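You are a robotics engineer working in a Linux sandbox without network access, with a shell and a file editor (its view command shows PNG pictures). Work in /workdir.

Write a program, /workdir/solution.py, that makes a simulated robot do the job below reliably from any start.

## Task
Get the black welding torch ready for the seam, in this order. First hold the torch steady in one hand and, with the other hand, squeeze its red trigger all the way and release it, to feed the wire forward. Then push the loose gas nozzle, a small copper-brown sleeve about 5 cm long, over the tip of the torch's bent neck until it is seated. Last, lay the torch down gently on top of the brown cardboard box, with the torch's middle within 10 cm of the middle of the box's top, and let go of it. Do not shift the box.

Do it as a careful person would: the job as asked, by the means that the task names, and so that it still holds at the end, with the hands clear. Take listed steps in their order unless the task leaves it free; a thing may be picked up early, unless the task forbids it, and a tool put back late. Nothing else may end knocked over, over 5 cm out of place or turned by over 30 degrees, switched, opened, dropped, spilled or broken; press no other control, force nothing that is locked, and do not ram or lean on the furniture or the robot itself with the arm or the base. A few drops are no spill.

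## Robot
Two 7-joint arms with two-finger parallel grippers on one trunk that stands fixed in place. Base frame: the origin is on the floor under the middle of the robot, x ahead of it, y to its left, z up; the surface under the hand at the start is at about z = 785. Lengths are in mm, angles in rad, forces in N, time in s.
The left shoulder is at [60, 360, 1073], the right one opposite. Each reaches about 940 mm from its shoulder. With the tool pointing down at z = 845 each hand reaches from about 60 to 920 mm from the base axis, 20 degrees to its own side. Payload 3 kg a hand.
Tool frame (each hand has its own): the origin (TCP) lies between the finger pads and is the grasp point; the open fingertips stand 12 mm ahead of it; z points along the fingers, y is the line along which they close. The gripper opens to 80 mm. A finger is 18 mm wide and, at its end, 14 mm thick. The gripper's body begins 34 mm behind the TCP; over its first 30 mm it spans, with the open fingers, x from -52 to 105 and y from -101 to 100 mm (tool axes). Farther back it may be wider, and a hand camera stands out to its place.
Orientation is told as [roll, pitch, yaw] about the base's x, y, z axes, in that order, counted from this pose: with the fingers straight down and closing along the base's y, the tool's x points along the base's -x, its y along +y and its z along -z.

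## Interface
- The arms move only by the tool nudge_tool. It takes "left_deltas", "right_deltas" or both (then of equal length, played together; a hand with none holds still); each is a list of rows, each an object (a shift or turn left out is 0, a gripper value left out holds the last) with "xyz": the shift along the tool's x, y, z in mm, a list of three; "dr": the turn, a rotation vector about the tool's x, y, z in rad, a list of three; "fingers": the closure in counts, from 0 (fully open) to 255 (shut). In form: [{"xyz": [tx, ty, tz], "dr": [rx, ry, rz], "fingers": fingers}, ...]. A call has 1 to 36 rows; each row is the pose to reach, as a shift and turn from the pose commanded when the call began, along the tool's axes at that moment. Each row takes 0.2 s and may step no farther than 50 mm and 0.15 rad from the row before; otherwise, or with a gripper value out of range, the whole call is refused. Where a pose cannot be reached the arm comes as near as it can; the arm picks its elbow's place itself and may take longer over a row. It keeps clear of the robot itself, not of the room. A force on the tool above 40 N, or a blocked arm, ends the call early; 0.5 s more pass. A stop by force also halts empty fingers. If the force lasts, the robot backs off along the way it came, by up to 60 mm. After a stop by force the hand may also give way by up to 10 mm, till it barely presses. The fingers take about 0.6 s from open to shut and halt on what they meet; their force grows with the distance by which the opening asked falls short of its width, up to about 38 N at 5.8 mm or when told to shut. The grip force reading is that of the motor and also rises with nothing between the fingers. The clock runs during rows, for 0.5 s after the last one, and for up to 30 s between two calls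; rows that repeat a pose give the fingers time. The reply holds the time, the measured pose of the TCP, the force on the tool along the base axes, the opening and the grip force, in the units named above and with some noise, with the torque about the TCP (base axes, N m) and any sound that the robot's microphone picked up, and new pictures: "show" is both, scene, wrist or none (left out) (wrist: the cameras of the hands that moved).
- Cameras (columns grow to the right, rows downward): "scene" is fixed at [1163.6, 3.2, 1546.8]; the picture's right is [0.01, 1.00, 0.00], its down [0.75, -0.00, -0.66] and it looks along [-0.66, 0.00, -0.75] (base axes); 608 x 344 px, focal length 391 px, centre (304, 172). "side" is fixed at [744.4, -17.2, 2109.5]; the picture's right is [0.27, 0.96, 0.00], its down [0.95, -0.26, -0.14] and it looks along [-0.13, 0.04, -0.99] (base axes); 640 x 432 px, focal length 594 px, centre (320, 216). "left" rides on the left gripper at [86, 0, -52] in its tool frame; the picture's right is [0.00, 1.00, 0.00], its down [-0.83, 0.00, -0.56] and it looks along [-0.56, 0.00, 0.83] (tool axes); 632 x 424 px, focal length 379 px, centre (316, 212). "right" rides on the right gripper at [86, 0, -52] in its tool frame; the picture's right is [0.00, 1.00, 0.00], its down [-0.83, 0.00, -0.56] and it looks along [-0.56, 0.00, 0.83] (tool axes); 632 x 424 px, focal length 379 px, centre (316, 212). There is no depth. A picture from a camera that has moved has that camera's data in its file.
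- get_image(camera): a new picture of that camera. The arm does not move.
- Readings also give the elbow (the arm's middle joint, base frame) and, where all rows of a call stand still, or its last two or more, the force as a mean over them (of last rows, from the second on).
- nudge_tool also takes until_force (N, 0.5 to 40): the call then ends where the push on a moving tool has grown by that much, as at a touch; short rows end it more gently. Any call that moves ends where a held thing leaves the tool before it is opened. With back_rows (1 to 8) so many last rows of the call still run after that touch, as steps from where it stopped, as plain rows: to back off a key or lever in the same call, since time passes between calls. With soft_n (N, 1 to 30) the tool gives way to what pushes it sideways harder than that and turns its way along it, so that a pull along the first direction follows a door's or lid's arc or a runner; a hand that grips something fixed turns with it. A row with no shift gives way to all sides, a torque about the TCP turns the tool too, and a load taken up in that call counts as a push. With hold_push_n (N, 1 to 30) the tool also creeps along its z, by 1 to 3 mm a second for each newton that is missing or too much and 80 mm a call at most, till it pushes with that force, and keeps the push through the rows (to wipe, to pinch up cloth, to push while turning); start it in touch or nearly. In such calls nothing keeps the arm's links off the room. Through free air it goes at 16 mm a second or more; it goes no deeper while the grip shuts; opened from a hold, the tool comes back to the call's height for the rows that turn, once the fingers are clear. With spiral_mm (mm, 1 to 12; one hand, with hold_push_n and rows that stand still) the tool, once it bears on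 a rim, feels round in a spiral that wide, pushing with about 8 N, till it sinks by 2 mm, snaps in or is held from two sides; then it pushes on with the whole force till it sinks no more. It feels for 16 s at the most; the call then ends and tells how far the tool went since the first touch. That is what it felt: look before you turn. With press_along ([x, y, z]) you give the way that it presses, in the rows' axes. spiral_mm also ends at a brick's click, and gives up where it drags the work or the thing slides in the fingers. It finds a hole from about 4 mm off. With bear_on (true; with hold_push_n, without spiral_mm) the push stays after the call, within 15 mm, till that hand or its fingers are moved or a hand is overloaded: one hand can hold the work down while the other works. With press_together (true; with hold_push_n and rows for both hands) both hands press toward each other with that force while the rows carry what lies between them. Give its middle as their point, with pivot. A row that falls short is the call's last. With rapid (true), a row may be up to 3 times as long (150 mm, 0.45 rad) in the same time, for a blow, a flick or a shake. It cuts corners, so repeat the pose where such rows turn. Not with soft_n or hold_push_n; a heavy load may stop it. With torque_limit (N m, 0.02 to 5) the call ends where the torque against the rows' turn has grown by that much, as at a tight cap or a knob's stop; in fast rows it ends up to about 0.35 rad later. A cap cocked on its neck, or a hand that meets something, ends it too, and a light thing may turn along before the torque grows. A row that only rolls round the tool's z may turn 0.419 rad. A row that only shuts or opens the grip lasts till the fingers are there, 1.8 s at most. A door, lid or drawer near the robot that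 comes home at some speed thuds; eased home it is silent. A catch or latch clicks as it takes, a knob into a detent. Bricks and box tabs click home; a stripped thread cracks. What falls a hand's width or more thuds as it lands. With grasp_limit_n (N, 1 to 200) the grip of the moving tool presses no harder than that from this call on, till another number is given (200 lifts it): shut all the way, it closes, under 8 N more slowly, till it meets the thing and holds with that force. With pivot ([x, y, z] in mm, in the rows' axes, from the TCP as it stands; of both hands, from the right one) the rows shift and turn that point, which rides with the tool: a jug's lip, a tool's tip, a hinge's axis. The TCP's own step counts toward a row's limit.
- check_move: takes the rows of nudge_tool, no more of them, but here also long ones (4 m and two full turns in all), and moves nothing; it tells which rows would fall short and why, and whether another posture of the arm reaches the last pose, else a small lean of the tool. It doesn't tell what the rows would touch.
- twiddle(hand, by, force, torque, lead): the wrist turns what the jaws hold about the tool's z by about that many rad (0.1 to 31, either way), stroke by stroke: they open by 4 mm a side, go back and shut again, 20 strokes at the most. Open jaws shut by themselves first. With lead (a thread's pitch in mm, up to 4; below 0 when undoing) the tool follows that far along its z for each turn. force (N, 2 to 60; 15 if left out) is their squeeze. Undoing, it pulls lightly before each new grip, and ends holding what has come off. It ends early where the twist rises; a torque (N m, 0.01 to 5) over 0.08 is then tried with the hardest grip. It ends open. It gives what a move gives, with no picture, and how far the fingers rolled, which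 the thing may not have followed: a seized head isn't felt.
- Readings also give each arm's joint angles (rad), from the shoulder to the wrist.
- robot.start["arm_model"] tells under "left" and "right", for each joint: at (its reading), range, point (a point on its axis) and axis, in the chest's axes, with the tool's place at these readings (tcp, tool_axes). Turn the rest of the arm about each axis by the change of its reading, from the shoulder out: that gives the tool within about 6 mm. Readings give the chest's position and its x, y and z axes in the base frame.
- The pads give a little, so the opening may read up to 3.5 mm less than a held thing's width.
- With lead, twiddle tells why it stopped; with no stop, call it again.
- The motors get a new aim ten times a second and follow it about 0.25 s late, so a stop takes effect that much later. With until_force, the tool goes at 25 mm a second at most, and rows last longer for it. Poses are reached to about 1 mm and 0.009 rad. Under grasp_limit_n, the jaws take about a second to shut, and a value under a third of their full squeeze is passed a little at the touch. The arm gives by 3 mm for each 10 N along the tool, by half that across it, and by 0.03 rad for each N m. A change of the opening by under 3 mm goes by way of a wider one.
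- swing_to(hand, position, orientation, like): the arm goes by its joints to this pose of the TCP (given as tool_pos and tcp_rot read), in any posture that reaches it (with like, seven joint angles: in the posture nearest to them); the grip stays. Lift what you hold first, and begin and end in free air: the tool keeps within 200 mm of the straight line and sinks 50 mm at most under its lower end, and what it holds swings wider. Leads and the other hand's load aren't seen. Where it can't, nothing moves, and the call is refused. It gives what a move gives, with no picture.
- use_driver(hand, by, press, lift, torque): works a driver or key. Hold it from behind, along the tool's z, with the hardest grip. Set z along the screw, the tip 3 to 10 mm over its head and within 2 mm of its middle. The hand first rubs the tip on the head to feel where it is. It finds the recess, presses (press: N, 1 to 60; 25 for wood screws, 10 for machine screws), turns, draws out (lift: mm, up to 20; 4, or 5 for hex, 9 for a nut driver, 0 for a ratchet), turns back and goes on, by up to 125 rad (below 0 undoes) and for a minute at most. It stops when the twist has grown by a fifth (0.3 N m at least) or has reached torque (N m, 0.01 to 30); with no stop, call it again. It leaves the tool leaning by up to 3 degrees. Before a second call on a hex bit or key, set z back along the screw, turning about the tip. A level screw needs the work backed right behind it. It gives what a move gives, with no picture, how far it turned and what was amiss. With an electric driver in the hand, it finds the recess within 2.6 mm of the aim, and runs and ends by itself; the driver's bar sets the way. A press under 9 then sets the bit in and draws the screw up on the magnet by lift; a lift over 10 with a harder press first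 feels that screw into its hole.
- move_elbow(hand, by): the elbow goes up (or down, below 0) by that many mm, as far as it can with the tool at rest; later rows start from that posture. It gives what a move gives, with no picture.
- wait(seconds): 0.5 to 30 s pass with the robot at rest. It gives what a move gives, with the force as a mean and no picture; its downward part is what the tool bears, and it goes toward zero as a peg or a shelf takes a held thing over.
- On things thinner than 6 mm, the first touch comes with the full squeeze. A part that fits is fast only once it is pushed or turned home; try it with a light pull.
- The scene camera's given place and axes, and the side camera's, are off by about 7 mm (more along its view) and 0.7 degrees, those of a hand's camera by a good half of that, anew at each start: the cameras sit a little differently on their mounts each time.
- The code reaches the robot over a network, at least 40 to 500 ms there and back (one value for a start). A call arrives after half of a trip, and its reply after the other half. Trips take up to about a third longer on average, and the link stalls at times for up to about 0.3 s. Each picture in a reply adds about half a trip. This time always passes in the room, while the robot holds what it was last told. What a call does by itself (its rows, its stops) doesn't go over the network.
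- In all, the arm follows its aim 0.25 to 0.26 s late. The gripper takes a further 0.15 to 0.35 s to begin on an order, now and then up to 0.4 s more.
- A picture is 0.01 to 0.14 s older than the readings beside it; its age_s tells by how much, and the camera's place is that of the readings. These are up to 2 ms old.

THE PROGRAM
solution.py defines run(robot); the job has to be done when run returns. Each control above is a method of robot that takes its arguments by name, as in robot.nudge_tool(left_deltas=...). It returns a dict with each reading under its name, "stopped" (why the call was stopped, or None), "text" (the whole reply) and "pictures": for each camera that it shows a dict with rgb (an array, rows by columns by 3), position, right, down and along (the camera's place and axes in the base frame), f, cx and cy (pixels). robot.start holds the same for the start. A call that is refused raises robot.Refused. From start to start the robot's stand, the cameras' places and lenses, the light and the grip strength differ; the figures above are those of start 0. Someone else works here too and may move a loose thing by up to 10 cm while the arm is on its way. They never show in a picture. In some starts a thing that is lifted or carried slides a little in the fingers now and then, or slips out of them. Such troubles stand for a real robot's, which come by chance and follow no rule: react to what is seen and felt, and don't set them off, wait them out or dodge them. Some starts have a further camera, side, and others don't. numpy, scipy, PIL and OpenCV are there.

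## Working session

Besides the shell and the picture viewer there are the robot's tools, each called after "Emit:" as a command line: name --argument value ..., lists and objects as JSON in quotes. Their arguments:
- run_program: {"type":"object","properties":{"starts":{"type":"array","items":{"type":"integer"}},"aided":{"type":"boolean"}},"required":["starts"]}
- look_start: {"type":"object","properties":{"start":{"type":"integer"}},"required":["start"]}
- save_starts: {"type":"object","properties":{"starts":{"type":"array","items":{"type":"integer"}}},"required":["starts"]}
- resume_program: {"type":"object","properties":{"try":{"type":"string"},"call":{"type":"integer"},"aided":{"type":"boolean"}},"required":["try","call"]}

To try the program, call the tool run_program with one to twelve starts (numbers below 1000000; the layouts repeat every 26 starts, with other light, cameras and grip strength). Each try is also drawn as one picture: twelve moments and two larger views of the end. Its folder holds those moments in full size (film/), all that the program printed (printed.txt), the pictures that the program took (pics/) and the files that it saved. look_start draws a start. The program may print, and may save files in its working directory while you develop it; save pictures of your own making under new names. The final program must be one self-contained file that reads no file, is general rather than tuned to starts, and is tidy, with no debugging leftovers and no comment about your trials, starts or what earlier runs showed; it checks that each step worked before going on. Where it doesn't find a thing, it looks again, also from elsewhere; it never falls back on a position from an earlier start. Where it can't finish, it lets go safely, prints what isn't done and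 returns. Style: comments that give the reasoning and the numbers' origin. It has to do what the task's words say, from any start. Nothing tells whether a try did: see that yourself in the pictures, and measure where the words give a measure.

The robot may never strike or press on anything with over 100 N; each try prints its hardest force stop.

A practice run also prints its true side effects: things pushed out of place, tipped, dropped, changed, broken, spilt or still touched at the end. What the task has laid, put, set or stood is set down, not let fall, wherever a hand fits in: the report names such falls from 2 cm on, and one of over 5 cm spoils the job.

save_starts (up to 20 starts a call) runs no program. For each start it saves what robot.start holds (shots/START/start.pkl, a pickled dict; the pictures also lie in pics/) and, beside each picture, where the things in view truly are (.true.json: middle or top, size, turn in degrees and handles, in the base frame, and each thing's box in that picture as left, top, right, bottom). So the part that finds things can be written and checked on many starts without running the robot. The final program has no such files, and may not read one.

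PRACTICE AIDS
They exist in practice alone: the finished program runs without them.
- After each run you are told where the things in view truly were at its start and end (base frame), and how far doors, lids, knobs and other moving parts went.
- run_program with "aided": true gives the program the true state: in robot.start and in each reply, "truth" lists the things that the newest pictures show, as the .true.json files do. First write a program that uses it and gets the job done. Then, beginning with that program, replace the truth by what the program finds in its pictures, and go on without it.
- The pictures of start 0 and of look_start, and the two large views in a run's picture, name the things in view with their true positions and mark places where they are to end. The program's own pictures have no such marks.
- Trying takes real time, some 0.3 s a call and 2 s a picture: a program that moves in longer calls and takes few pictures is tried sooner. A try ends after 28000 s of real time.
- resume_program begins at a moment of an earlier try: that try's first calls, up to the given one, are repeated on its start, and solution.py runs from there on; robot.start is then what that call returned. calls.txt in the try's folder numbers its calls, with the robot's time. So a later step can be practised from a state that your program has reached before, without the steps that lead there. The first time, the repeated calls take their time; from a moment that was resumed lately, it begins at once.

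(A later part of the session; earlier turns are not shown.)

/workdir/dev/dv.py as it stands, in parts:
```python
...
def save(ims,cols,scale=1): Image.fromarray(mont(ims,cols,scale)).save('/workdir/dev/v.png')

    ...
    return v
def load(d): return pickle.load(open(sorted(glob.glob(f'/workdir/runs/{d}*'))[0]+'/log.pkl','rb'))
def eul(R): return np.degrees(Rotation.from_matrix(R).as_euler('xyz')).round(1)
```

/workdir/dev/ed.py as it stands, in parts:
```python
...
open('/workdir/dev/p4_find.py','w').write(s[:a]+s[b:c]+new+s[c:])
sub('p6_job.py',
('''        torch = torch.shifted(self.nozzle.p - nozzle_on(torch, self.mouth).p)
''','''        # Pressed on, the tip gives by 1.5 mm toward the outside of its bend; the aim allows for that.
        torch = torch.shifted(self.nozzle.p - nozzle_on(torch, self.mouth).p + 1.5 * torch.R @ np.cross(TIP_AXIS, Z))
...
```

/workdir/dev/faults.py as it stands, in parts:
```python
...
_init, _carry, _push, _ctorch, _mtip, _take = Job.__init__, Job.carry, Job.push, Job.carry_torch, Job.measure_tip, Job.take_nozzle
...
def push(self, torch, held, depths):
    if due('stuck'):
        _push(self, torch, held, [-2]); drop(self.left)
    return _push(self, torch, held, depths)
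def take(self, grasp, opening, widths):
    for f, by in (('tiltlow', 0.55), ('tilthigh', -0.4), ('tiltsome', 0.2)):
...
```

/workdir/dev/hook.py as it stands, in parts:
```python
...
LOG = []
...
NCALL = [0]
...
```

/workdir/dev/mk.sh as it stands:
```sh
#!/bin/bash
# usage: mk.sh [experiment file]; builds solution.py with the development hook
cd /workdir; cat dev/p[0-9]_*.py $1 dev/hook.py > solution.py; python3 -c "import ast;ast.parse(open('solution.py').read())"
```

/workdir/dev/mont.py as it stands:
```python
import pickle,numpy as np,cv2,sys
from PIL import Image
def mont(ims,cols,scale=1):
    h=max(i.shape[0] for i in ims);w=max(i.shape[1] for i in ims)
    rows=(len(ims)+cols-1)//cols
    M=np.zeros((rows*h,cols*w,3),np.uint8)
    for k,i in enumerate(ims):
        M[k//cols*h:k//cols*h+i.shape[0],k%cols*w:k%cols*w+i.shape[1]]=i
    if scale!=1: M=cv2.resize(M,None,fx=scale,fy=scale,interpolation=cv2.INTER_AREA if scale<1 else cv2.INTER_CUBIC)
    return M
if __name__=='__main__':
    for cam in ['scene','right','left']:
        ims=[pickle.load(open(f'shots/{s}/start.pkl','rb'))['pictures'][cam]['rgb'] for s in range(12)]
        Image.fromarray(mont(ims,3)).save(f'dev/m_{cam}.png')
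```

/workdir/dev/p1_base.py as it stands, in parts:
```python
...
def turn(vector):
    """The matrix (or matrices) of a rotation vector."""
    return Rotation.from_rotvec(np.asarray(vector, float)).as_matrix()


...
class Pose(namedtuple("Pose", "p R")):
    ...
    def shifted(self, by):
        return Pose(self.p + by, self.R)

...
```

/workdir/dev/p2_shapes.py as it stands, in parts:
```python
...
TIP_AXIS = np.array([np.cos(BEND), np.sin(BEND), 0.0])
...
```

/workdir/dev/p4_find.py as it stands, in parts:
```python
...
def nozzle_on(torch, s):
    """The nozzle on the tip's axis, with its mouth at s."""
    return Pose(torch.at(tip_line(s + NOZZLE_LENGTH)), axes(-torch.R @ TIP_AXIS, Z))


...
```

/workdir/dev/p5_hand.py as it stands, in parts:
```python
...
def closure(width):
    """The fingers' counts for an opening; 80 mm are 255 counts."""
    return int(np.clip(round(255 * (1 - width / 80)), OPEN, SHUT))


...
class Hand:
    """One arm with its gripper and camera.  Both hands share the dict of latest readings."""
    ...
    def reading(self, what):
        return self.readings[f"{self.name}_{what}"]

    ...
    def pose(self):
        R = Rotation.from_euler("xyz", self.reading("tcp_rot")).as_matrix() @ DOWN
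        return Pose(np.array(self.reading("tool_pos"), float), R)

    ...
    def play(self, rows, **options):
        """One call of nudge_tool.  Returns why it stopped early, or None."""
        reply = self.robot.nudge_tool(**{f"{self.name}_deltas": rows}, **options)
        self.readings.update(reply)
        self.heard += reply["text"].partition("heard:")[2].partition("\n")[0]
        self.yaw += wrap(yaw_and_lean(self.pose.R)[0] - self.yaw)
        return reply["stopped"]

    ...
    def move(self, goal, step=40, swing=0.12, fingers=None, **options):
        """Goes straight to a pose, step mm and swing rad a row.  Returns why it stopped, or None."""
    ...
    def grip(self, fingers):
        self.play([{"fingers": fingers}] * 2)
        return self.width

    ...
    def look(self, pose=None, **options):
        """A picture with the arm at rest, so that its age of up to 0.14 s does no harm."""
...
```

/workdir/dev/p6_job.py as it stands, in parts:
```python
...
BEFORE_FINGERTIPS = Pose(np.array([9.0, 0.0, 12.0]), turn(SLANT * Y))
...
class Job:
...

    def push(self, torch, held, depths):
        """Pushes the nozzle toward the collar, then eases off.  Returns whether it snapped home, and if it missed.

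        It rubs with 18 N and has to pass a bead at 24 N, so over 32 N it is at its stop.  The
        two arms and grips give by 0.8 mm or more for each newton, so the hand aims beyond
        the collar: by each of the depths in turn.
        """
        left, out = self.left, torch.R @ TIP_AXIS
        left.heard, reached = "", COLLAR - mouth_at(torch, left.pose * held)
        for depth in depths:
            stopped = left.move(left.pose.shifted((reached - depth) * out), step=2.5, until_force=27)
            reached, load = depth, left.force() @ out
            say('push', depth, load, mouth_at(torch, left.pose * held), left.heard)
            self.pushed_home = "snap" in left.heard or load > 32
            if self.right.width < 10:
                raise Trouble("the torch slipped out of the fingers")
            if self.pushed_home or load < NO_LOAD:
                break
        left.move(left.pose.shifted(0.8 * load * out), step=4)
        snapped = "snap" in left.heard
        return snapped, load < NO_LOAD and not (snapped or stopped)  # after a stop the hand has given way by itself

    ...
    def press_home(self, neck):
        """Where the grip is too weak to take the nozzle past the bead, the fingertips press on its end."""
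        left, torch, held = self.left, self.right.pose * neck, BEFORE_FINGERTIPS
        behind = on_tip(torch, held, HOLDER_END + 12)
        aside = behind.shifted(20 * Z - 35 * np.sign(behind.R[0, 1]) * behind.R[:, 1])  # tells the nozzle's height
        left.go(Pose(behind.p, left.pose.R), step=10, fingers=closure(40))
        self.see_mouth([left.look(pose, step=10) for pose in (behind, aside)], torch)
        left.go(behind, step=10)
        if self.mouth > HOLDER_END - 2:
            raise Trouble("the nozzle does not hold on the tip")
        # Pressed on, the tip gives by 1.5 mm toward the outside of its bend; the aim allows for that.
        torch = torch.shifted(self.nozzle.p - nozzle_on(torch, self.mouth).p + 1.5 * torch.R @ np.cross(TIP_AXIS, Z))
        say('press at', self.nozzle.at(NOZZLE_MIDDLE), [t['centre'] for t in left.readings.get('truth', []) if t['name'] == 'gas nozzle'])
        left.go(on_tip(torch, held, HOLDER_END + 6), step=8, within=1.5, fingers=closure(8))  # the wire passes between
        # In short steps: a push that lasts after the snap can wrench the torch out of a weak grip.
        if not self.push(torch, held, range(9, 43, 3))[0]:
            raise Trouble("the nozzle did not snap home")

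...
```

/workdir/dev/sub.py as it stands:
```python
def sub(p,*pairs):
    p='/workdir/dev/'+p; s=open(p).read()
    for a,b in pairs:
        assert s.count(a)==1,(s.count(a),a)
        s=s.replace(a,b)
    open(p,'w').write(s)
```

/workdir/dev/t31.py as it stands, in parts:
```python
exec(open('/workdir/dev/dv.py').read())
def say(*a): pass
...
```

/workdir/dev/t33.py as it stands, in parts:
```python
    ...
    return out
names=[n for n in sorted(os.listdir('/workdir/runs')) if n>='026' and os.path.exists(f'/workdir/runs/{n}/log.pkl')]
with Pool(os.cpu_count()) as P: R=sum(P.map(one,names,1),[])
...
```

View /workdir/dev/v.png

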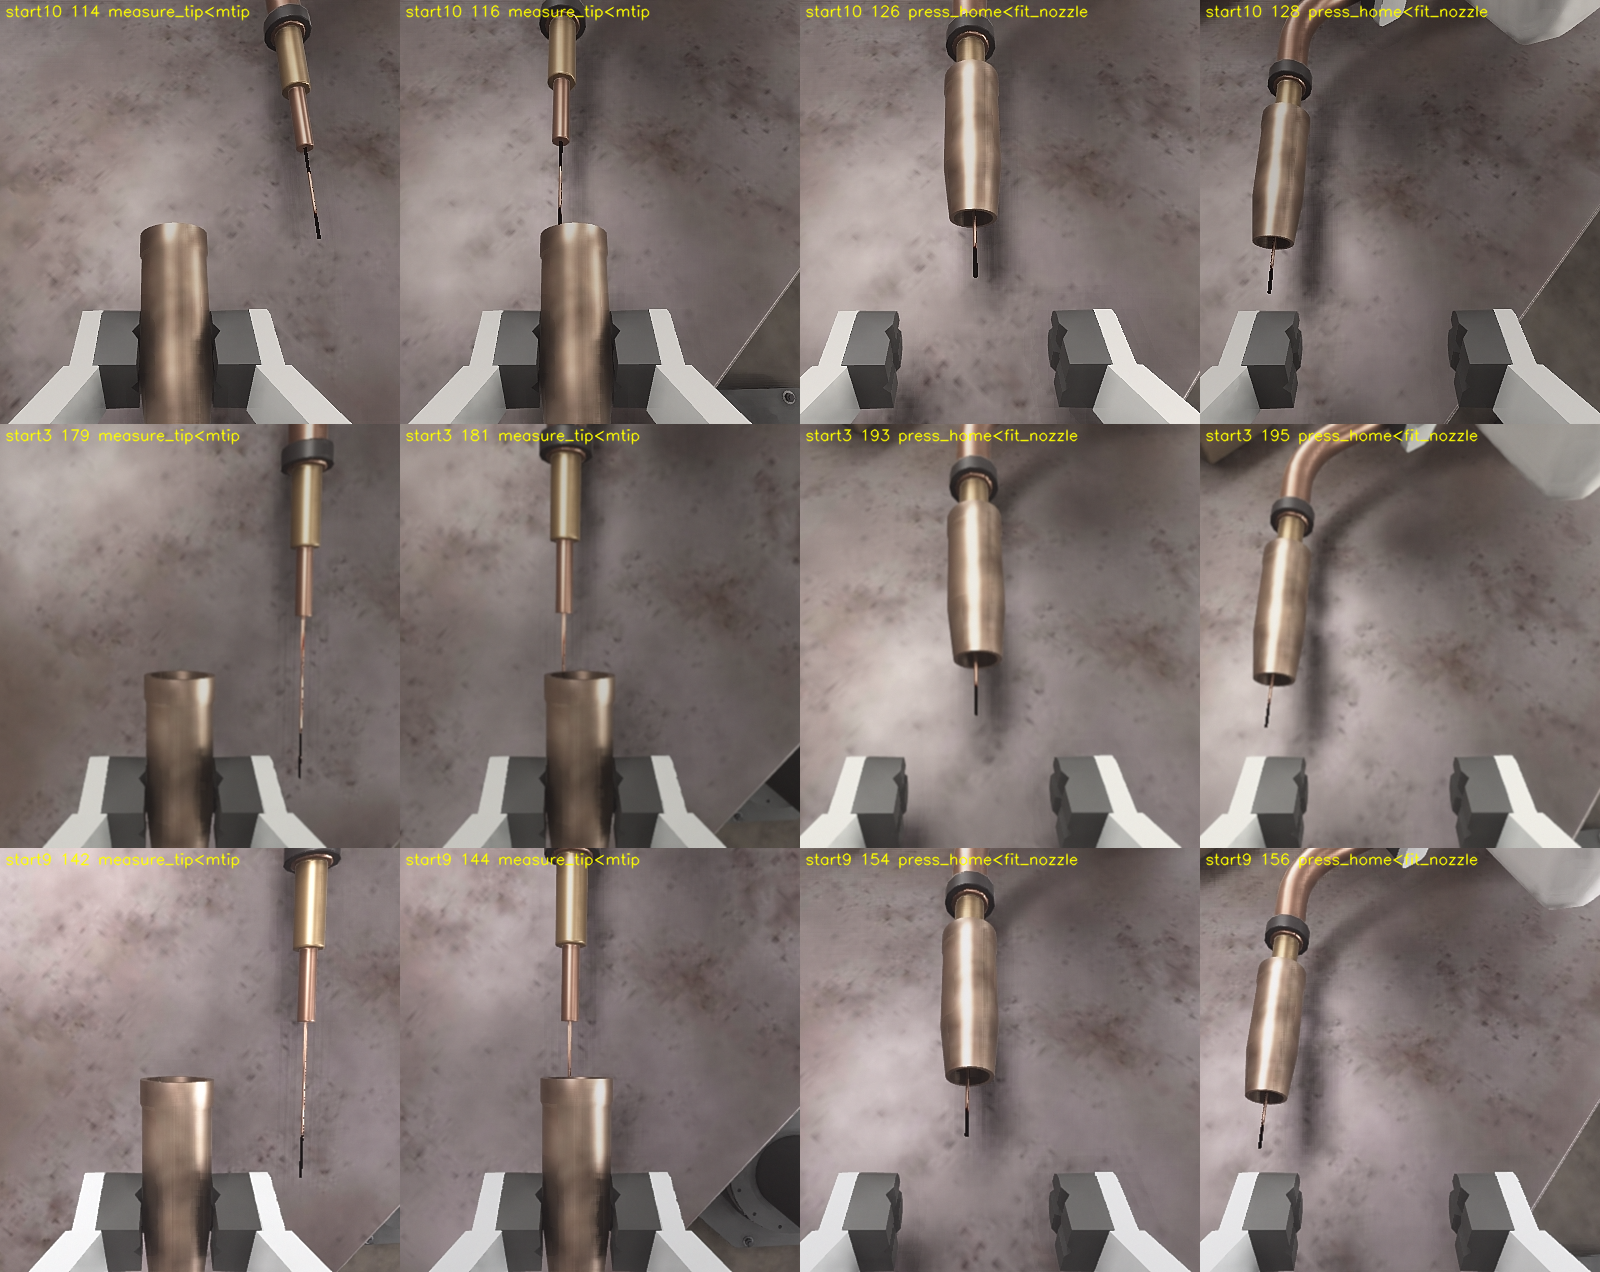

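```bash
cd /workdir && cat dev/t29.py; grep -n "" runs/043_start10/trace.txt | sed -n '/press_home/,/release/p' | cut -c1-150 | head -12; python3 dev/mkf.py 9:carry1 12:carry1 17:none 3:carry3,grip21 10:grip16 2:none 1:grip18 4:carry1,grip18 && cat dev/faults.py > dev/e15.py && cat >> dev/e15.py <<'E'

_force = Hand.force
def force(self):
    self.play([{}] * 4, show="wrist")
    LOG.append(dict(tag='%d pressing %.1f' % (NCALL[0], np.linalg.norm(self.reading("mean force"))), cam=self.name, pic=self.readings['pictures'][self.name], mount=self.mount, last={k: x for k, x in self.readings.items() if k != 'pictures'}))
    return np.array(self.reading("mean force"), float)
Hand.force = force
_push2 = Job.push
def push2(self, torch, held, depths):
    if held is BEFORE_FINGERTIPS:
        self.left.force()
        depths = [-14, -6, 2] + list(depths)
        global NO_LOAD
        NO_LOAD = -5
    out = _push2(self, torch, held, depths)
    if held is BEFORE_FINGERTIPS:
        self.left.force(); self.left.grip(closure(30)); self.left.look(self.left.pose.shifted(35 * torch.R @ TIP_AXIS), step=10); raise SystemExit
    return out
Job.push = push2
_run1 = run
def run(robot):
    try: _run1(robot)
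    except SystemExit: pass
E
dev/mk.sh dev/e15.py
```

```text
import glob,re,sys,numpy as np
np.set_printoptions(precision=1,suppress=True,linewidth=170)
for f in sorted(sum([glob.glob(f'runs/{a}*/trace.txt') for a in sys.argv[1:]],[])):
    L=open(f,errors='ignore').read().split('\n')
    for i,l in enumerate(L):
        m=re.match(r'\s*# press at \[([^\]]*)\] \[\[([^\]]*)\]',l)
        if not m: continue
        est=np.array(m.group(1).split(),float); tru=np.array(m.group(2).split(','),float)
        out=[]
        for k in L[i+1:i+40]:
            m=re.match(r'\s*\d+\s+\S+ l (\S+)\s+n\d+\s*\[([^\]]*)\] \[([^\]]*)\] F \[([^\]]*)\]',k)
            if not m: continue
            if 'release' in m.group(1): break
            p=np.array(m.group(2).split(),float); rpy=np.array(m.group(3).split(),float); F=np.array(m.group(4).split(','),float)
            a=np.radians(rpy[2]); A=np.array([[np.cos(a),np.sin(a),0],[-np.sin(a),np.cos(a),0],[0,0,1]])
            if 'force' in m.group(1) or 'press_home' in m.group(1): out.append((A@(p-tru),A@F))
        print(f[5:-10],'est-true',A@(est-tru),'| lateral of TCP',np.array([o[0][1] for o in out]),'height',np.array([o[0][2] for o in out])[[0,-1]],'Fside',np.array([o[1][1] for o in out if o[1][0]>5]))
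169:124 281.6 l press_home<fit_nozzle  n10 [485.9  89.6 821.5] [  0  60 132] F [-0.2, 0.2, 1.1] T [0.0, 0.02, 0.01] w 39.9 0.1    
170:125 282.5 l press_home<fit_nozzle  n2  [485.6  89.3 822.6] [ -1  61 132] F [0.3, -0.2, -0.6] T [0.03, -0.02, 0.01] w 39.9 0.0    
171:126 283.5 l press_home<fit_nozzle  n2  [485.5  89.3 822.5] [ -1  61 132] F [-0.7, -0.1, 0.7] T [-0.03, 0.0, -0.01] w 39.9 0.0 pic   
172:127 285.2 l press_home<fit_nozzle  n6  [460.   67.1 843. ] [  0  61 133] F [0.1, -0.5, 0.0] T [-0.01, -0.01, 0.01] w 39.9 0.1    
173:128 286.2 l press_home<fit_nozzle  n2  [460.   67.1 842.8] [  0  61 133] F [0.3, 0.0, -0.3] T [0.01, 0.0, 0.0] w 39.9 0.1 pic   
174:  # on tip 55.81 55.43 score 5.82 0.68
175:129 288.7 l press_home<fit_nozzle  n7  [486.   89.6 821.6] [  0  61 133] F [0.2, 0.2, 0.5] T [0.01, 0.01, 0.02] w 39.9 0.1    
176:  # press at [533.15  37.65 820.48] [[531.0, 41.0, 821.0]]
177:130 289.7 l press_home<fit_nozzle  n2  [490.2  86.2 815.8] [  0  60 132] F [0.9, 0.1, -0.2] T [-0.01, -0.01, 0.01] w 21.6 0.0    
178:131 291.3 l press_home<fit_nozzle  n2  [491.4  85.3 816.6] [  0  61 132] F [0.2, -0.2, 0.0] T [0.02, -0.02, 0.0] w 8.1 0.1    
179:132 292.2 l press_home<fit_nozzle  n2  [489.9  85.9 816.3] [  0  61 132] F [0.8, 0.2, -0.5] T [-0.02, 0.02, 0.0] w 8.1 0.0    
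180:133 296.8 l push<push              n20 [513.9  61.5 814. ] [  0  60 133] F [-12.3, 17.0, -1.7] T [-0.04, -0.02, 0.01] w 8.1 0.0    
```

Emit:
run_program --starts '[9,12,17,3,10,2,1,4]' --aided true

```text
start 9: the program ran to its end; ended at 415 s after 189 calls; force stops 0; side effects: torch is still touched; picture: runs/044_start9/film.png
truly, at the start (base frame, mm): welding torch middle [581.0, -124.0, 804.0], turned -90.0 degrees; torch trigger middle [602.0, -134.0, 803.0], turned to -0.0 degrees (shut 0.0, open 8.0); wire carton middle [840.0, -60.0, 820.0], turned -90.0 degrees; gas nozzle middle [650.0, 170.0, 811.0], turned -90.0 degrees; angle bracket middle [837.0, -250.0, 804.0], turned -90.0 degrees; butt joint plate middle [814.0, 190.0, 787.0], turned -90.0 degrees; fillet base plate middle [820.0, -250.0, 787.0], turned -90.0 degrees; butt joint plate middle [866.0, 190.0, 787.0], turned -90.0 degrees
truly, at the end (base frame, mm): welding torch middle [593.0, -88.0, 817.0], turned -140.0 degrees; torch trigger middle [599.0, -109.0, 816.0], turned to -0.0 degrees (shut 0.0, open 8.0); wire carton middle [840.0, -60.0, 820.0], turned -90.0 degrees; gas nozzle middle [602.0, 80.0, 821.0], turned 43.0 degrees; butt joint plate middle [814.0, 190.0, 787.0], turned -90.0 degrees; fillet base plate middle [820.0, -250.0, 787.0], turned -90.0 degrees; angle bracket middle [837.0, -250.0, 804.0], turned -90.0 degrees; butt joint plate middle [866.0, 190.0, 787.0], turned -90.0 degrees; near frame rail middle [995.0, -208.0, 869.0], turned -90.0 degrees; box section offcut middle [880.0, 392.0, 812.0], turned 0.0 degrees
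truly, parts that move: torch trigger turns from 0 (shut) to 8 (open) degrees: -0 at the start, -0 to 8 on the way, -0 at the end
Trying again: induced slip

start 12: the program ran to its end; ended at 550 s after 247 calls; force stops 0; side effects: torch is still touched; picture: runs/044_start12/film.png
truly, at the start (base frame, mm): welding torch middle [532.0, -74.0, 804.0], turned -90.0 degrees; torch trigger middle [552.0, -84.0, 803.0], turned to -0.0 degrees (shut 0.0, open 8.0); wire carton middle [790.0, -10.0, 820.0], turned -90.0 degrees; gas nozzle middle [600.0, 220.0, 811.0], turned -90.0 degrees; angle bracket middle [787.0, -200.0, 804.0], turned -90.0 degrees; fillet base plate middle [770.0, -200.0, 787.0], turned -90.0 degrees; butt joint plate middle [764.0, 240.0, 787.0], turned -90.0 degrees; butt joint plate middle [816.0, 240.0, 787.0], turned -90.0 degrees; box section offcut middle [830.0, 442.0, 812.0], turned 0.0 degrees; near frame rail middle [945.0, -158.0, 869.0], turned -90.0 degrees; square tube middle [964.0, 411.0, 865.0], turned 0.0 degrees
truly, at the end (base frame, mm): welding torch middle [561.0, -35.0, 815.0], turned -140.0 degrees; torch trigger middle [567.0, -57.0, 815.0], turned to -0.0 degrees (shut 0.0, open 8.0); wire carton middle [790.0, -10.0, 820.0], turned -90.0 degrees; gas nozzle middle [571.0, 132.0, 821.0], turned 39.0 degrees; butt joint plate middle [764.0, 240.0, 787.0], turned -90.0 degrees; fillet base plate middle [770.0, -200.0, 787.0], turned -90.0 degrees; angle bracket middle [787.0, -200.0, 804.0], turned -90.0 degrees; butt joint plate middle [816.0, 240.0, 787.0], turned -90.0 degrees; near frame rail middle [945.0, -158.0, 869.0], turned -90.0 degrees; box section offcut middle [830.0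, 442.0, 812.0], turned 0.0 degrees
truly, parts that move: torch trigger turns from 0 (shut) to 8 (open) degrees: -0 at the start, -0 to 8 on the way, -0 at the end
Trying again: induced slip
Trying again: stopped in row 10 (left hand): the held thing left the tool; the commanded pose is now the measured one
Trying again: stopped in row 1 (left hand): the held thing left the tool; the commanded pose is now the measured one

start 17: the program ran to its end; ended at 342 s after 152 calls; force stops 0; side effects: torch is still touched; picture: runs/044_start17/film.png
truly, at the start (base frame, mm): welding torch middle [581.0, -124.0, 804.0], turned -90.0 degrees; torch trigger middle [602.0, -134.0, 803.0], turned to -0.0 degrees (shut 0.0, open 8.0); wire carton middle [840.0, -60.0, 820.0], turned -90.0 degrees; gas nozzle middle [650.0, 170.0, 811.0], turned -90.0 degrees; angle bracket middle [837.0, -250.0, 804.0], turned -90.0 degrees; fillet base plate middle [820.0, -250.0, 787.0], turned -90.0 degrees; butt joint plate middle [814.0, 190.0, 787.0], turned -90.0 degrees; butt joint plate middle [866.0, 190.0, 787.0], turned -90.0 degrees
truly, at the end (base frame, mm): welding torch middle [592.0, -85.0, 816.0], turned -138.0 degrees; torch trigger middle [598.0, -107.0, 816.0], turned to -0.0 degrees (shut 0.0, open 8.0); wire carton middle [840.0, -60.0, 820.0], turned -90.0 degrees; gas nozzle middle [596.0, 82.0, 820.0], turned 43.0 degrees; butt joint plate middle [814.0, 190.0, 787.0], turned -90.0 degrees; fillet base plate middle [820.0, -250.0, 787.0], turned -90.0 degrees; angle bracket middle [837.0, -250.0, 804.0], turned -90.0 degrees; butt joint plate middle [866.0, 190.0, 787.0], turned -90.0 degrees; near frame rail middle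 [995.0, -208.0, 869.0], turned -90.0 degrees; box section offcut middle [880.0, 392.0, 812.0], turned 0.0 degrees
truly, parts that move: torch trigger turns from 0 (shut) to 8 (open) degrees: -0 at the start, -0 to 8 on the way, -0 at the end

start 3: the program ran to its end; ended at 544 s after 247 calls; force stops 0; side effects: torch is still touched; picture: runs/044_start3/film.png
truly, at the start (base frame, mm): welding torch middle [532.0, -124.0, 804.0], turned -90.0 degrees; torch trigger middle [552.0, -134.0, 803.0], turned to -0.0 degrees (shut 0.0, open 8.0); wire carton middle [790.0, -60.0, 820.0], turned -90.0 degrees; gas nozzle middle [600.0, 170.0, 811.0], turned -90.0 degrees; angle bracket middle [787.0, -250.0, 804.0], turned -90.0 degrees; fillet base plate middle [770.0, -250.0, 787.0], turned -90.0 degrees; butt joint plate middle [764.0, 190.0, 787.0], turned -90.0 degrees; butt joint plate middle [816.0, 190.0, 787.0], turned -90.0 degrees; box section offcut middle [830.0, 392.0, 812.0], turned 0.0 degrees; near frame rail middle [946.0, -208.0, 869.0], turned -90.0 degrees; torch cable middle [497.0, -662.0, 778.0]; near clamp arm middle [969.0, -481.0, 900.0], turned to 1.3 degrees (shut 0.0, open 85.0); square tube middle [964.0, 362.0, 865.0], turned 0.0 degrees; square tube middle [967.0, 383.0, 865.0], turned 0.0 degrees
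truly, at the end (base frame, mm): welding torch middle [561.0, -88.0, 821.0], turned -140.0 degrees; torch trigger middle [567.0, -109.0, 819.0], turned to -0.0 degrees (shut 0.0, open 8.0); wire carton middle [790.0, -60.0, 820.0], turned -90.0 degrees; gas nozzle middle [569.0, 81.0, 830.0], turned 38.0 degrees; butt joint plate middle [764.0, 190.0, 787.0], turned -90.0 degrees; fillet base plate middle [770.0, -250.0, 787.0], turned -90.0 degrees; angle bracket middle [787.0, -250.0, 804.0], turned -90.0 degrees; butt joint plate middle [816.0, 190.0, 787.0], turned -90.0 degrees; near frame rail middle [946.0, -208.0, 869.0], turned -90.0 degrees; box section offcut middle [830.0, 392.0, 812.0], turned 0.0 degrees
truly, parts that move: torch trigger turns from 0 (shut) to 8 (open) degrees: -0 at the start, -0 to 8 on the way, -0 at the end; near clamp arm turns from 0 (shut) to 85 (open) degrees: 1.3 at the start, 1.3 to 1.3 on the way, 1.3 at the end
Trying again: stopped in row 13 (left hand): the held thing left the tool; the commanded pose is now the measured one
Trying again: induced slip
Trying again: stopped in row 6 (left hand): the held thing left the tool; the commanded pose is now the measured one

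start 10: the program ran to its end; ended at 327 s after 158 calls; force stops 0; side effects: torch is still touched; picture: runs/044_start10/film.png
truly, at the start (base frame, mm): welding torch middle [531.0, -174.0, 804.0], turned -90.0 degrees; torch trigger middle [551.0, -184.0, 803.0], turned to -0.0 degrees (shut 0.0, open 8.0); wire carton middle [790.0, -110.0, 820.0], turned -90.0 degrees; gas nozzle middle [600.0, 120.0, 811.0], turned -90.0 degrees; angle bracket middle [787.0, -300.0, 804.0], turned -90.0 degrees; fillet base plate middle [770.0, -300.0, 787.0], turned -90.0 degrees; butt joint plate middle [764.0, 140.0, 787.0], turned -90.0 degrees; butt joint plate middle [816.0, 140.0, 787.0], turned -90.0 degrees; box section offcut middle [830.0, 342.0, 812.0], turned 0.0 degrees; near frame rail middle [945.0, -258.0, 869.0], turned -90.0 degrees
truly, at the end (base frame, mm): welding torch middle [541.0, -144.0, 814.0], turned -138.0 degrees; torch trigger middle [548.0, -165.0, 814.0], turned to -0.0 degrees (shut 0.0, open 8.0); wire carton middle [790.0, -110.0, 820.0], turned -90.0 degrees; gas nozzle middle [544.0, 24.0, 815.0], turned 44.0 degrees; butt joint plate middle [764.0, 140.0, 787.0], turned -90.0 degrees; fillet base plate middle [770.0, -300.0, 787.0], turned -90.0 degrees; angle bracket middle [787.0, -300.0, 804.0], turned -90.0 degrees; butt joint plate middle [816.0, 140.0, 787.0], turned -90.0 degrees; near frame rail middle [945.0, -258.0, 869.0], turned -90.0 degrees; box section offcut middle [830.0, 342.0, 812.0], turned 0.0 degrees
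truly, parts that move: torch trigger turns from 0 (shut) to 8 (open) degrees: -0 at the start, -0 to 8 on the way, -0 at the end

start 2: the program ran to its end; ended at 338 s after 156 calls; force stops 0; side effects: torch is still touched; picture: runs/044_start2/film.png
truly, at the start (base frame, mm): welding torch middle [531.0, -174.0, 804.0], turned -90.0 degrees; torch trigger middle [551.0, -184.0, 803.0], turned to -0.0 degrees (shut 0.0, open 8.0); wire carton middle [790.0, -110.0, 820.0], turned -90.0 degrees; gas nozzle middle [600.0, 120.0, 811.0], turned -90.0 degrees; butt joint plate middle [764.0, 140.0, 787.0], turned -90.0 degrees; butt joint plate middle [816.0, 140.0, 787.0], turned -90.0 degrees; box section offcut middle [830.0, 342.0, 812.0], turned 0.0 degrees; square tube middle [964.0, 311.0, 865.0], turned 0.0 degrees; square tube middle [967.0, 333.0, 865.0], turned 0.0 degrees; fillet base plate middle [770.0, -300.0, 787.0], turned -90.0 degrees; angle bracket middle [787.0, -300.0, 804.0], turned -90.0 degrees; square tube middle [970.0, 354.0, 865.0], turned 0.0 degrees
truly, at the end (base frame, mm): welding torch middle [566.0, -131.0, 816.0], turned -139.0 degrees; torch trigger middle [572.0, -152.0, 815.0], turned to -0.0 degrees (shut 0.0, open 8.0); wire carton middle [790.0, -110.0, 820.0], turned -90.0 degrees; gas nozzle middle [571.0, 37.0, 825.0], turned 42.0 degrees; butt joint plate middle [764.0, 140.0, 787.0], turned -90.0 degrees; butt joint plate middle [816.0, 140.0, 787.0], turned -90.0 degrees; fillet base plate middle [770.0, -300.0, 787.0], turned -90.0 degrees; angle bracket middle [787.0, -300.0, 804.0], turned -90.0 degrees; near frame rail middle [945.0, -258.0, 869.0], turned -90.0 degrees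; box section offcut middle [830.0, 342.0, 812.0], turned 0.0 degrees
truly, parts that move: torch trigger turns from 0 (shut) to 8 (open) degrees: -0 at the start, -0 to 8 on the way, -0 at the end

start 1: the program ran to its end; ended at 360 s after 153 calls; force stops 0; side effects: torch is still touched; picture: runs/044_start1/film.png
truly, at the start (base frame, mm): welding torch middle [581.0, -124.0, 804.0], turned -90.0 degrees; torch trigger middle [602.0, -134.0, 803.0], turned to -0.0 degrees (shut 0.0, open 8.0); wire carton middle [840.0, -60.0, 820.0], turned -90.0 degrees; gas nozzle middle [650.0, 170.0, 811.0], turned -90.0 degrees; angle bracket middle [837.0, -250.0, 804.0], turned -90.0 degrees; fillet base plate middle [820.0, -250.0, 787.0], turned -90.0 degrees; butt joint plate middle [814.0, 190.0, 787.0], turned -90.0 degrees; butt joint plate middle [866.0, 190.0, 787.0], turned -90.0 degrees; near frame rail middle [995.0, -208.0, 869.0], turned -90.0 degrees
truly, at the end (base frame, mm): welding torch middle [592.0, -89.0, 816.0], turned -138.0 degrees; torch trigger middle [598.0, -110.0, 815.0], turned to -0.0 degrees (shut 0.0, open 8.0); wire carton middle [840.0, -60.0, 820.0], turned -90.0 degrees; gas nozzle middle [595.0, 79.0, 820.0], turned 41.0 degrees; butt joint plate middle [814.0, 190.0, 787.0], turned -90.0 degrees; fillet base plate middle [820.0, -250.0, 787.0], turned -90.0 degrees; angle bracket middle [837.0, -250.0, 804.0], turned -90.0 degrees; butt joint plate middle [866.0, 190.0, 787.0], turned -90.0 degrees; near frame rail middle [995.0, -208.0, 869.0], turned -90.0 degrees; box section offcut middle [880.0, 392.0, 812.0], turned 0.0 degrees
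truly, parts that move: torch trigger turns from 0 (shut) to 8 (open) degrees: -0 at the start, -0 to 8 on the way, -0 at the end

start 4: the program ran to its end; ended at 525 s after 246 calls; force stops 0; side effects: torch is still touched; picture: runs/044_start4/film.png
truly, at the start (base frame, mm): welding torch middle [532.0, -74.0, 804.0], turned -90.0 degrees; torch trigger middle [552.0, -84.0, 803.0], turned to -0.0 degrees (shut 0.0, open 8.0); wire carton middle [790.0, -10.0, 820.0], turned -90.0 degrees; gas nozzle middle [600.0, 220.0, 811.0], turned -90.0 degrees; butt joint plate middle [764.0, 240.0, 787.0], turned -90.0 degrees; angle bracket middle [787.0, -200.0, 804.0], turned -90.0 degrees; fillet base plate middle [770.0, -200.0, 787.0], turned -90.0 degrees; butt joint plate middle [816.0, 240.0, 787.0], turned -90.0 degrees; box section offcut middle [830.0, 442.0, 812.0], turned 0.0 degrees; near frame rail middle [945.0, -158.0, 869.0], turned -90.0 degrees; torch cable middle [497.0, -612.0, 778.0]; near clamp arm middle [969.0, -431.0, 900.0], turned to 1.3 degrees (shut 0.0, open 85.0); square tube middle [964.0, 411.0, 865.0], turned 0.0 degrees; square tube middle [967.0, 433.0, 865.0], turned 0.0 degrees; square tube middle [970.0, 454.0, 865.0], turned 0.0 degrees
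truly, at the end (base frame, mm): welding torch middle [551.0, -56.0, 815.0], turned -140.0 degrees; torch trigger middle [557.0, -77.0, 814.0], turned to -0.0 degrees (shut 0.0, open 8.0); wire carton middle [790.0, -10.0, 820.0], turned -90.0 degrees; gas nozzle middle [559.0, 111.0, 821.0], turned 42.0 degrees; butt joint plate middle [764.0, 240.0, 787.0], turned -90.0 degrees; fillet base plate middle [770.0, -200.0, 787.0], turned -90.0 degrees; angle bracket middle [787.0, -200.0, 804.0], turned -90.0 degrees; butt joint plate middle [816.0, 240.0, 787.0], turned -90.0 degrees; near frame rail middle [945.0, -158.0, 869.0], turned -90.0 degrees; box section offcut middle [830.0, 442.0, 812.0], turned 0.0 degrees
truly, parts that move: torch trigger turns from 0 (shut) to 8 (open) degrees: -0 at the start, -0 to 8 on the way, -0 at the end; near clamp arm turns from 0 (shut) to 85 (open) degrees: 1.3 at the start, 1.3 to 1.3 on the way, 1.3 at the end
Trying again: induced slip
Trying again: the torch slipped out of the fingers
```

```bash
cd /workdir; cp dev/final_v3.py solution.py; cat > dev/t34.py <<'E'
exec(open('/workdir/dev/dv.py').read())
import os
rows=[]
for n in sorted(d for d in os.listdir('/workdir/runs') if d.startswith(sys.argv[1])):
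    L=load(n+'/'[:0]) if False else pickle.load(open(f'/workdir/runs/{n}/log.pkl','rb'))
    k=[i for i,l in enumerate(L) if 'press_home' in l['tag']]
    if not k: continue
    ims=[]
    P=[l for l in L[k[1]+1:]]
    P=[l for l in P if l['cam']=='left'][:13]
    for l in P:
        im=l['pic']['rgb'][150:400,256:376].copy(); cv2.putText(im,n[9:]+' '+l['tag'].split()[-1][:6],(2,14),0,.45,(255,255,0),1,cv2.LINE_AA); ims.append(im)
    ims+= [np.zeros_like(ims[0])]*(13-len(ims))
    rows.append(np.hstack(ims))
a,b=int(sys.argv[2]),int(sys.argv[3])
Image.fromarray(np.vstack(rows[a:b])).save('/workdir/dev/v.png')
E
python3 dev/t34.py 044 0 4; for d in runs/044*; do echo "== $d"; grep -h "# push\|# on tip\|TROUBLE" $d/trace.txt | cut -c3-70 | tr '\n' ';' | sed 's/# //g' | cut -c1-900; echo; done
```

```text
== runs/044_start1
push 5 12.14 42.71 ;on tip 61.85 62.39 score 5.95 0.96;push -14 3.85 60.2 ;push -6 11.38 55.25 ;push 2 17.77 50.48 ;push 9 22.3 46.86 ;push 12 17.68 40.74 ;push 15 17.69 37.28 ;push 18 18.3 34.72  snap;

== runs/044_start10
push 5 8.41 40.81 ;on tip 57.44 57.2 score 5.72 0.82;push -14 1.4 58.92 ;push -6 9.0 54.19 ;push 2 16.03 49.24 ;push 9 21.0 45.2 ;push 12 22.46 42.79 ;push 15 18.05 37.78 ;push 18 18.0 34.26 ;push 21 17.96 31.82 ;push 24 18.06 29.14  snap;

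== runs/044_start12
TROUBLE induced slip;TROUBLE stopped in row 10 (left hand): the held thing left the too;TROUBLE stopped in row 1 (left hand): the held thing left the tool;push 5 16.76 45.63 ;on tip 55.98 56.98 score 5.34 0.81;push -14 0.2 59.58 ;push -6 6.52 54.35 ;push 2 13.37 49.38 ;push 9 19.2 44.53 ;push 12 20.38 43.54 ;push 15 22.79 41.21 ;push 18 20.55 36.33 ;push 21 17.84 32.69 ;push 24 18.19 30.47 ;push 27 18.95 28.04  snap;

== runs/044_start17
push 5 17.91 43.94 ;on tip 59.54 59.16 score 5.63 0.87;push -14 3.39 60.02 ;push -6 10.69 55.45 ;push 2 17.93 49.96 ;push 9 17.91 43.31 ;push 12 17.89 40.19 ;push 15 19.01 38.06  snap;

== runs/044_start2
push 5 20.74 45.18 ;on tip 56.89 56.05 score 6.04 0.76;push -14 3.0 57.89 ;push -6 9.25 53.69 ;push 2 16.39 48.63 ;push 9 17.99 41.75 ;push 12 17.62 39.04 ;push 15 18.09 35.6 ;push 18 17.82 33.25  snap;

== runs/044_start3
TROUBLE stopped in row 13 (left hand): the held thing left the too;TROUBLE induced slip;TROUBLE stopped in row 6 (left hand): the held thing left the tool;push 5 15.86 42.83 ;on tip 56.17 56.61 score 5.36 0.79;push -14 0.86 59.47 ;push -6 9.0 54.14 ;push 2 16.02 49.63 ;push 9 20.89 45.44 ;push 12 22.2 43.62 ;push 15 17.87 37.41 ;push 18 17.95 35.04 ;push 21 18.27 32.13  snap;

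== runs/044_start4
TROUBLE induced slip;push 5 9.31 41.14 ;on tip 57.47 57.83 score 5.13 0.82;push -14 2.81 59.56 ;push -6 8.96 55.15 ;push 2 15.33 50.28 ;push 9 19.88 45.05 ;push 12 20.71 42.31 ;push 15 21.74 40.15 ;push 18 21.61 37.49 ;push 21 -0.08 23.21 ;TROUBLE the torch slipped out of the fingers;on tip 58.57 58.97 score 6.47 0.9;on tip 56.85 56.33 score 5.42 0.84;push -14 0.03 60.05 ;push -6 7.51 54.22 ;push 2 15.14 49.22 ;push 9 18.54 44.09 ;push 12 18.24 41.32 ;push 15 18.3 38.08 ;push 18 18.27 35.34 ;push 21 18.89 32.16  snap;

== runs/044_start9
TROUBLE induced slip;push 5 18.77 45.57 ;on tip 57.38 59.21 score 6.04 0.93;push -14 1.33 59.28 ;push -6 7.83 54.54 ;push 2 15.14 49.45 ;push 9 20.87 44.74 ;push 12 22.42 42.43 ;push 15 22.02 40.44 ;push 18 21.88 36.44 ;push 21 21.13 33.98 ;push 24 22.24 31.39 ;push 27 23.4 28.02  snap;
```

View /workdir/dev/v.png

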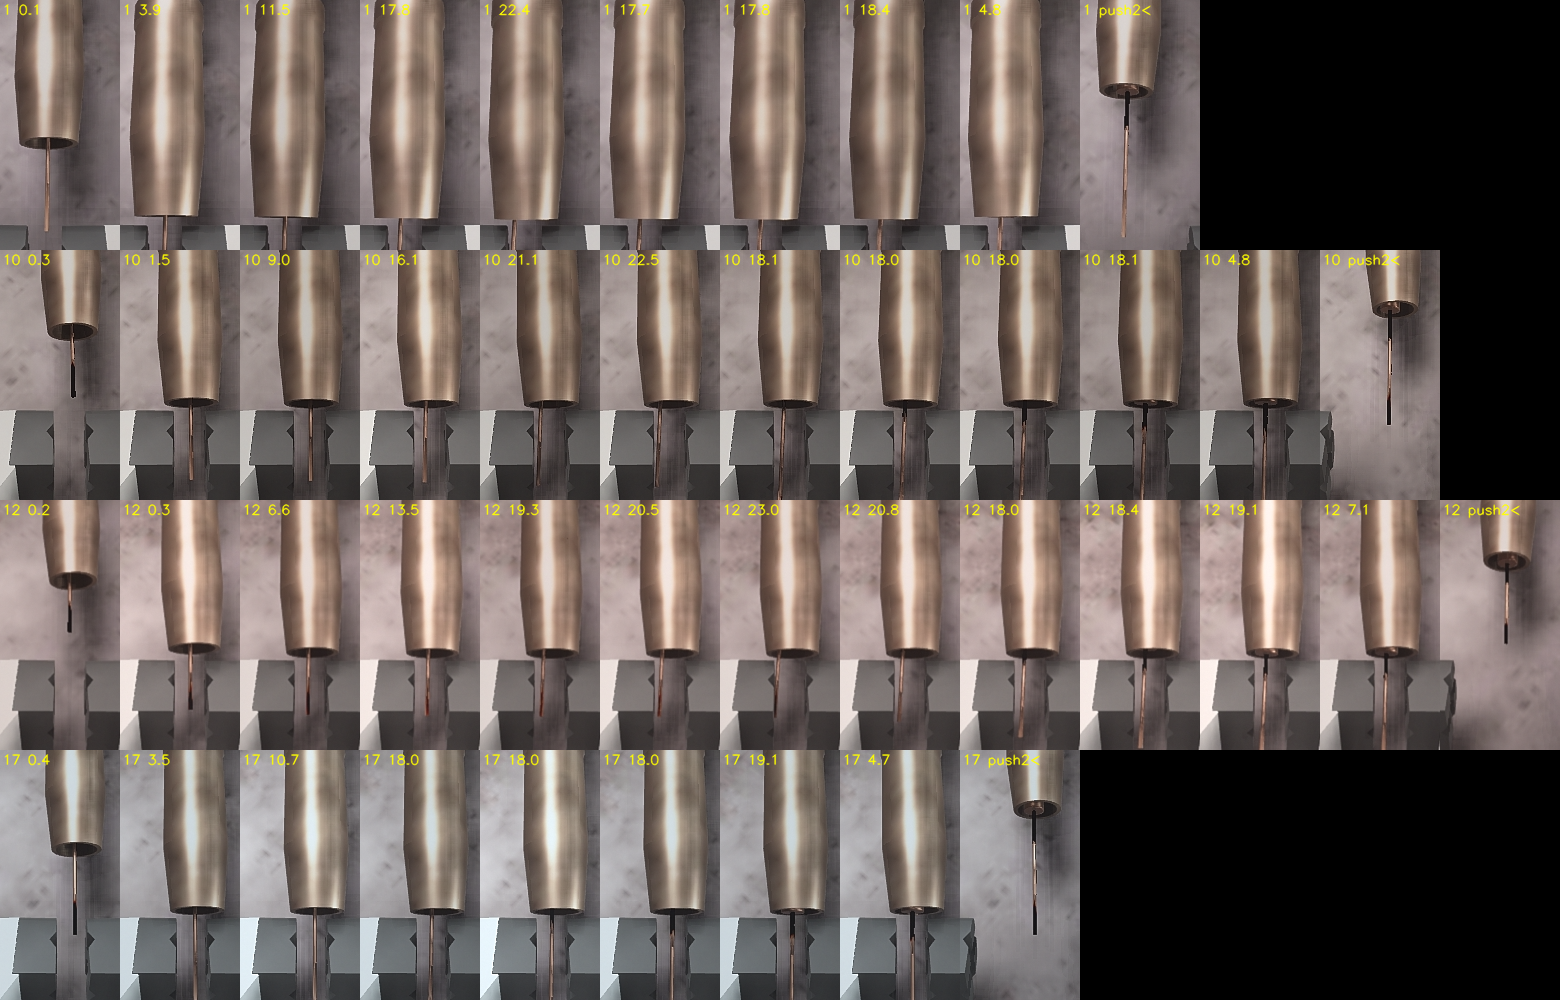

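```bash
cd /workdir && python3 dev/t34.py 044 4 8
```

```text
(no output)
```

View /workdir/dev/v.png

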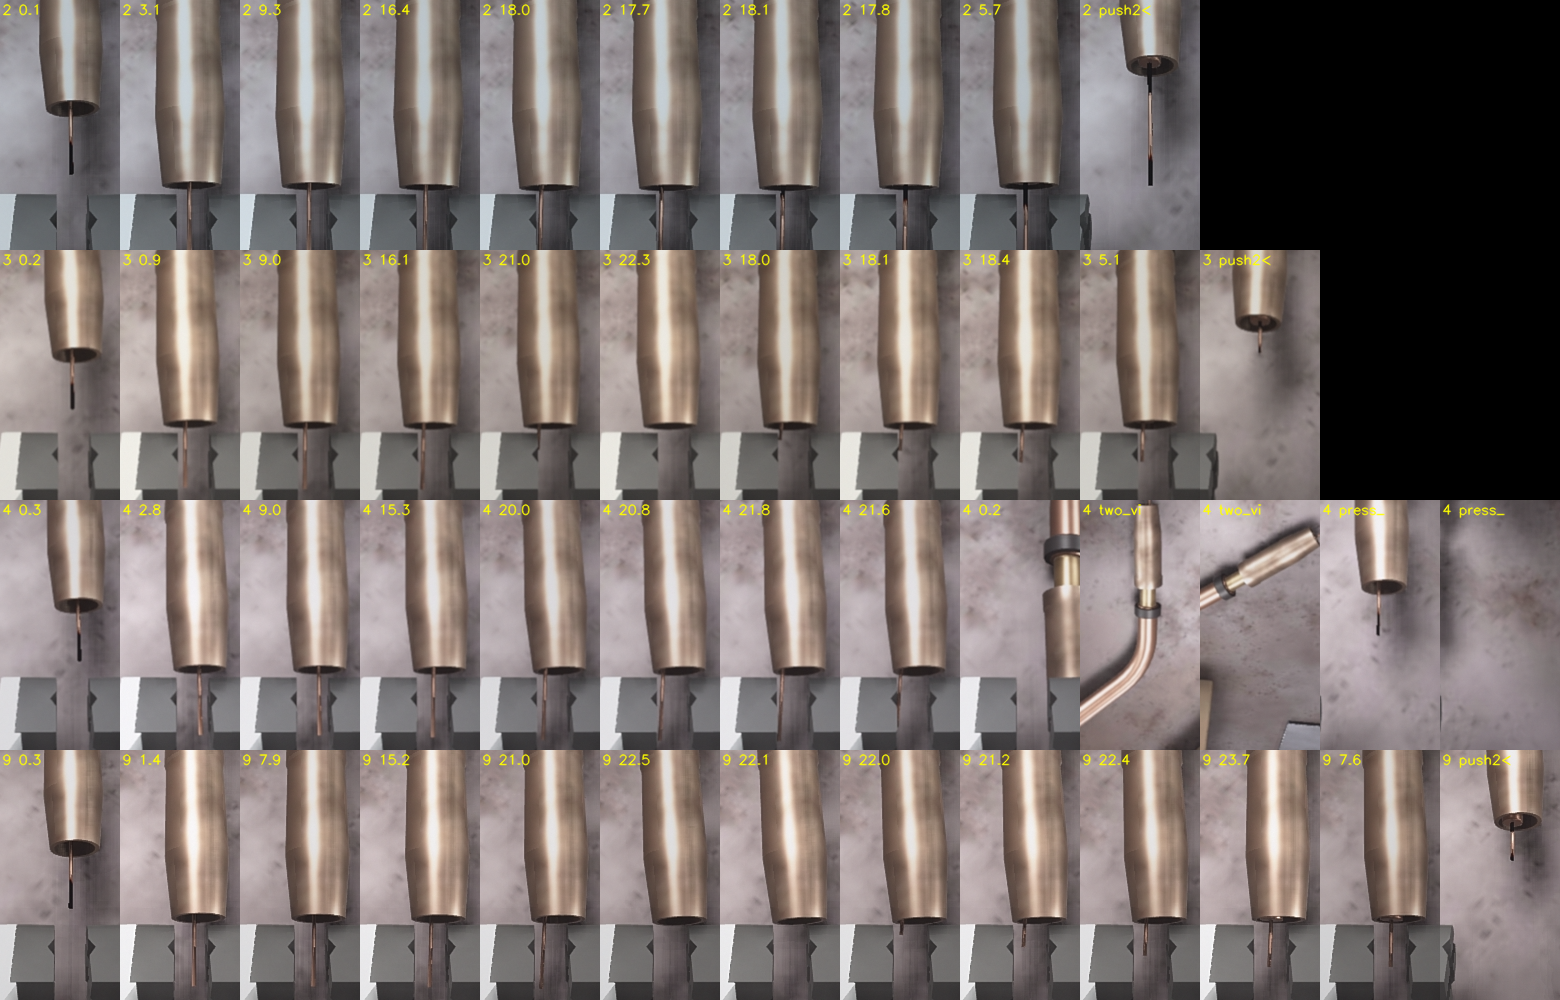

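```bash
cd /workdir && python3 - <<'E'
exec(open('dev/sub.py').read())
sub('p6_job.py',('def push(self, torch, held, depths):','def push(self, torch, held, depths, drift=0.0):'),
('''        the collar: by each of the depths in turn.
        """
        left, out = self.left, torch.R @ TIP_AXIS
''','''        the collar: by each of the depths in turn.  On its way it drifts by that share toward
        the outside of the neck's bend.
        """
        left, out = self.left, torch.R @ TIP_AXIS
        back = out - drift * torch.R @ np.cross(TIP_AXIS, Z)
'''),
('left.pose.shifted((reached - depth) * out), step=2.5','left.pose.shifted((reached - depth) * back), step=2.5'),
('left.move(left.pose.shifted(0.8 * load * out), step=4)','left.move(left.pose.shifted(0.8 * load * back), step=4)'),
('''        # Pressed on, the tip gives by 1.5 mm toward the outside of its bend; the aim allows for that.
        torch = torch.shifted(self.nozzle.p - nozzle_on(torch, self.mouth).p + 1.5 * torch.R @ np.cross(TIP_AXIS, Z))
''','''        torch = torch.shifted(self.nozzle.p - nozzle_on(torch, self.mouth).p)
'''),
('''        # In short steps: a push that lasts after the snap can wrench the torch out of a weak grip.
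        if not self.push(torch, held, range(9, 43, 3))[0]:
''','''        # In short steps: a push that lasts after the snap can wrench the torch out of a weak grip.  Pressed
        # on, the tip gives by some 5 mm to the side; if the hand didn't follow, the nozzle would cock.
        if not self.push(torch, held, range(9, 43, 3), drift=0.12)[0]:
'''))
sub('mkf.py',("def push(self, torch, held, depths):","def push(self, torch, held, depths, **k):"),("    return _push(self, torch, held, depths)\n","    return _push(self, torch, held, depths, **k)\n"))
E
python3 dev/mkf.py 9:carry1 12:carry1 17:none 3:carry3,grip21 10:grip16 2:none 1:grip18 4:carry1,grip18 && sed -n '/^_force = /,$p' dev/e15.py | sed 's/def push2(self, torch, held, depths):/def push2(self, torch, held, depths, **k):/; s/out = _push2(self, torch, held, depths)/out = _push2(self, torch, held, depths, **k)/' > dev/e15_tail.txt && cat dev/faults.py dev/e15_tail.txt > dev/e15.py && dev/mk.sh dev/e15.py
```

```text
(no output)
```

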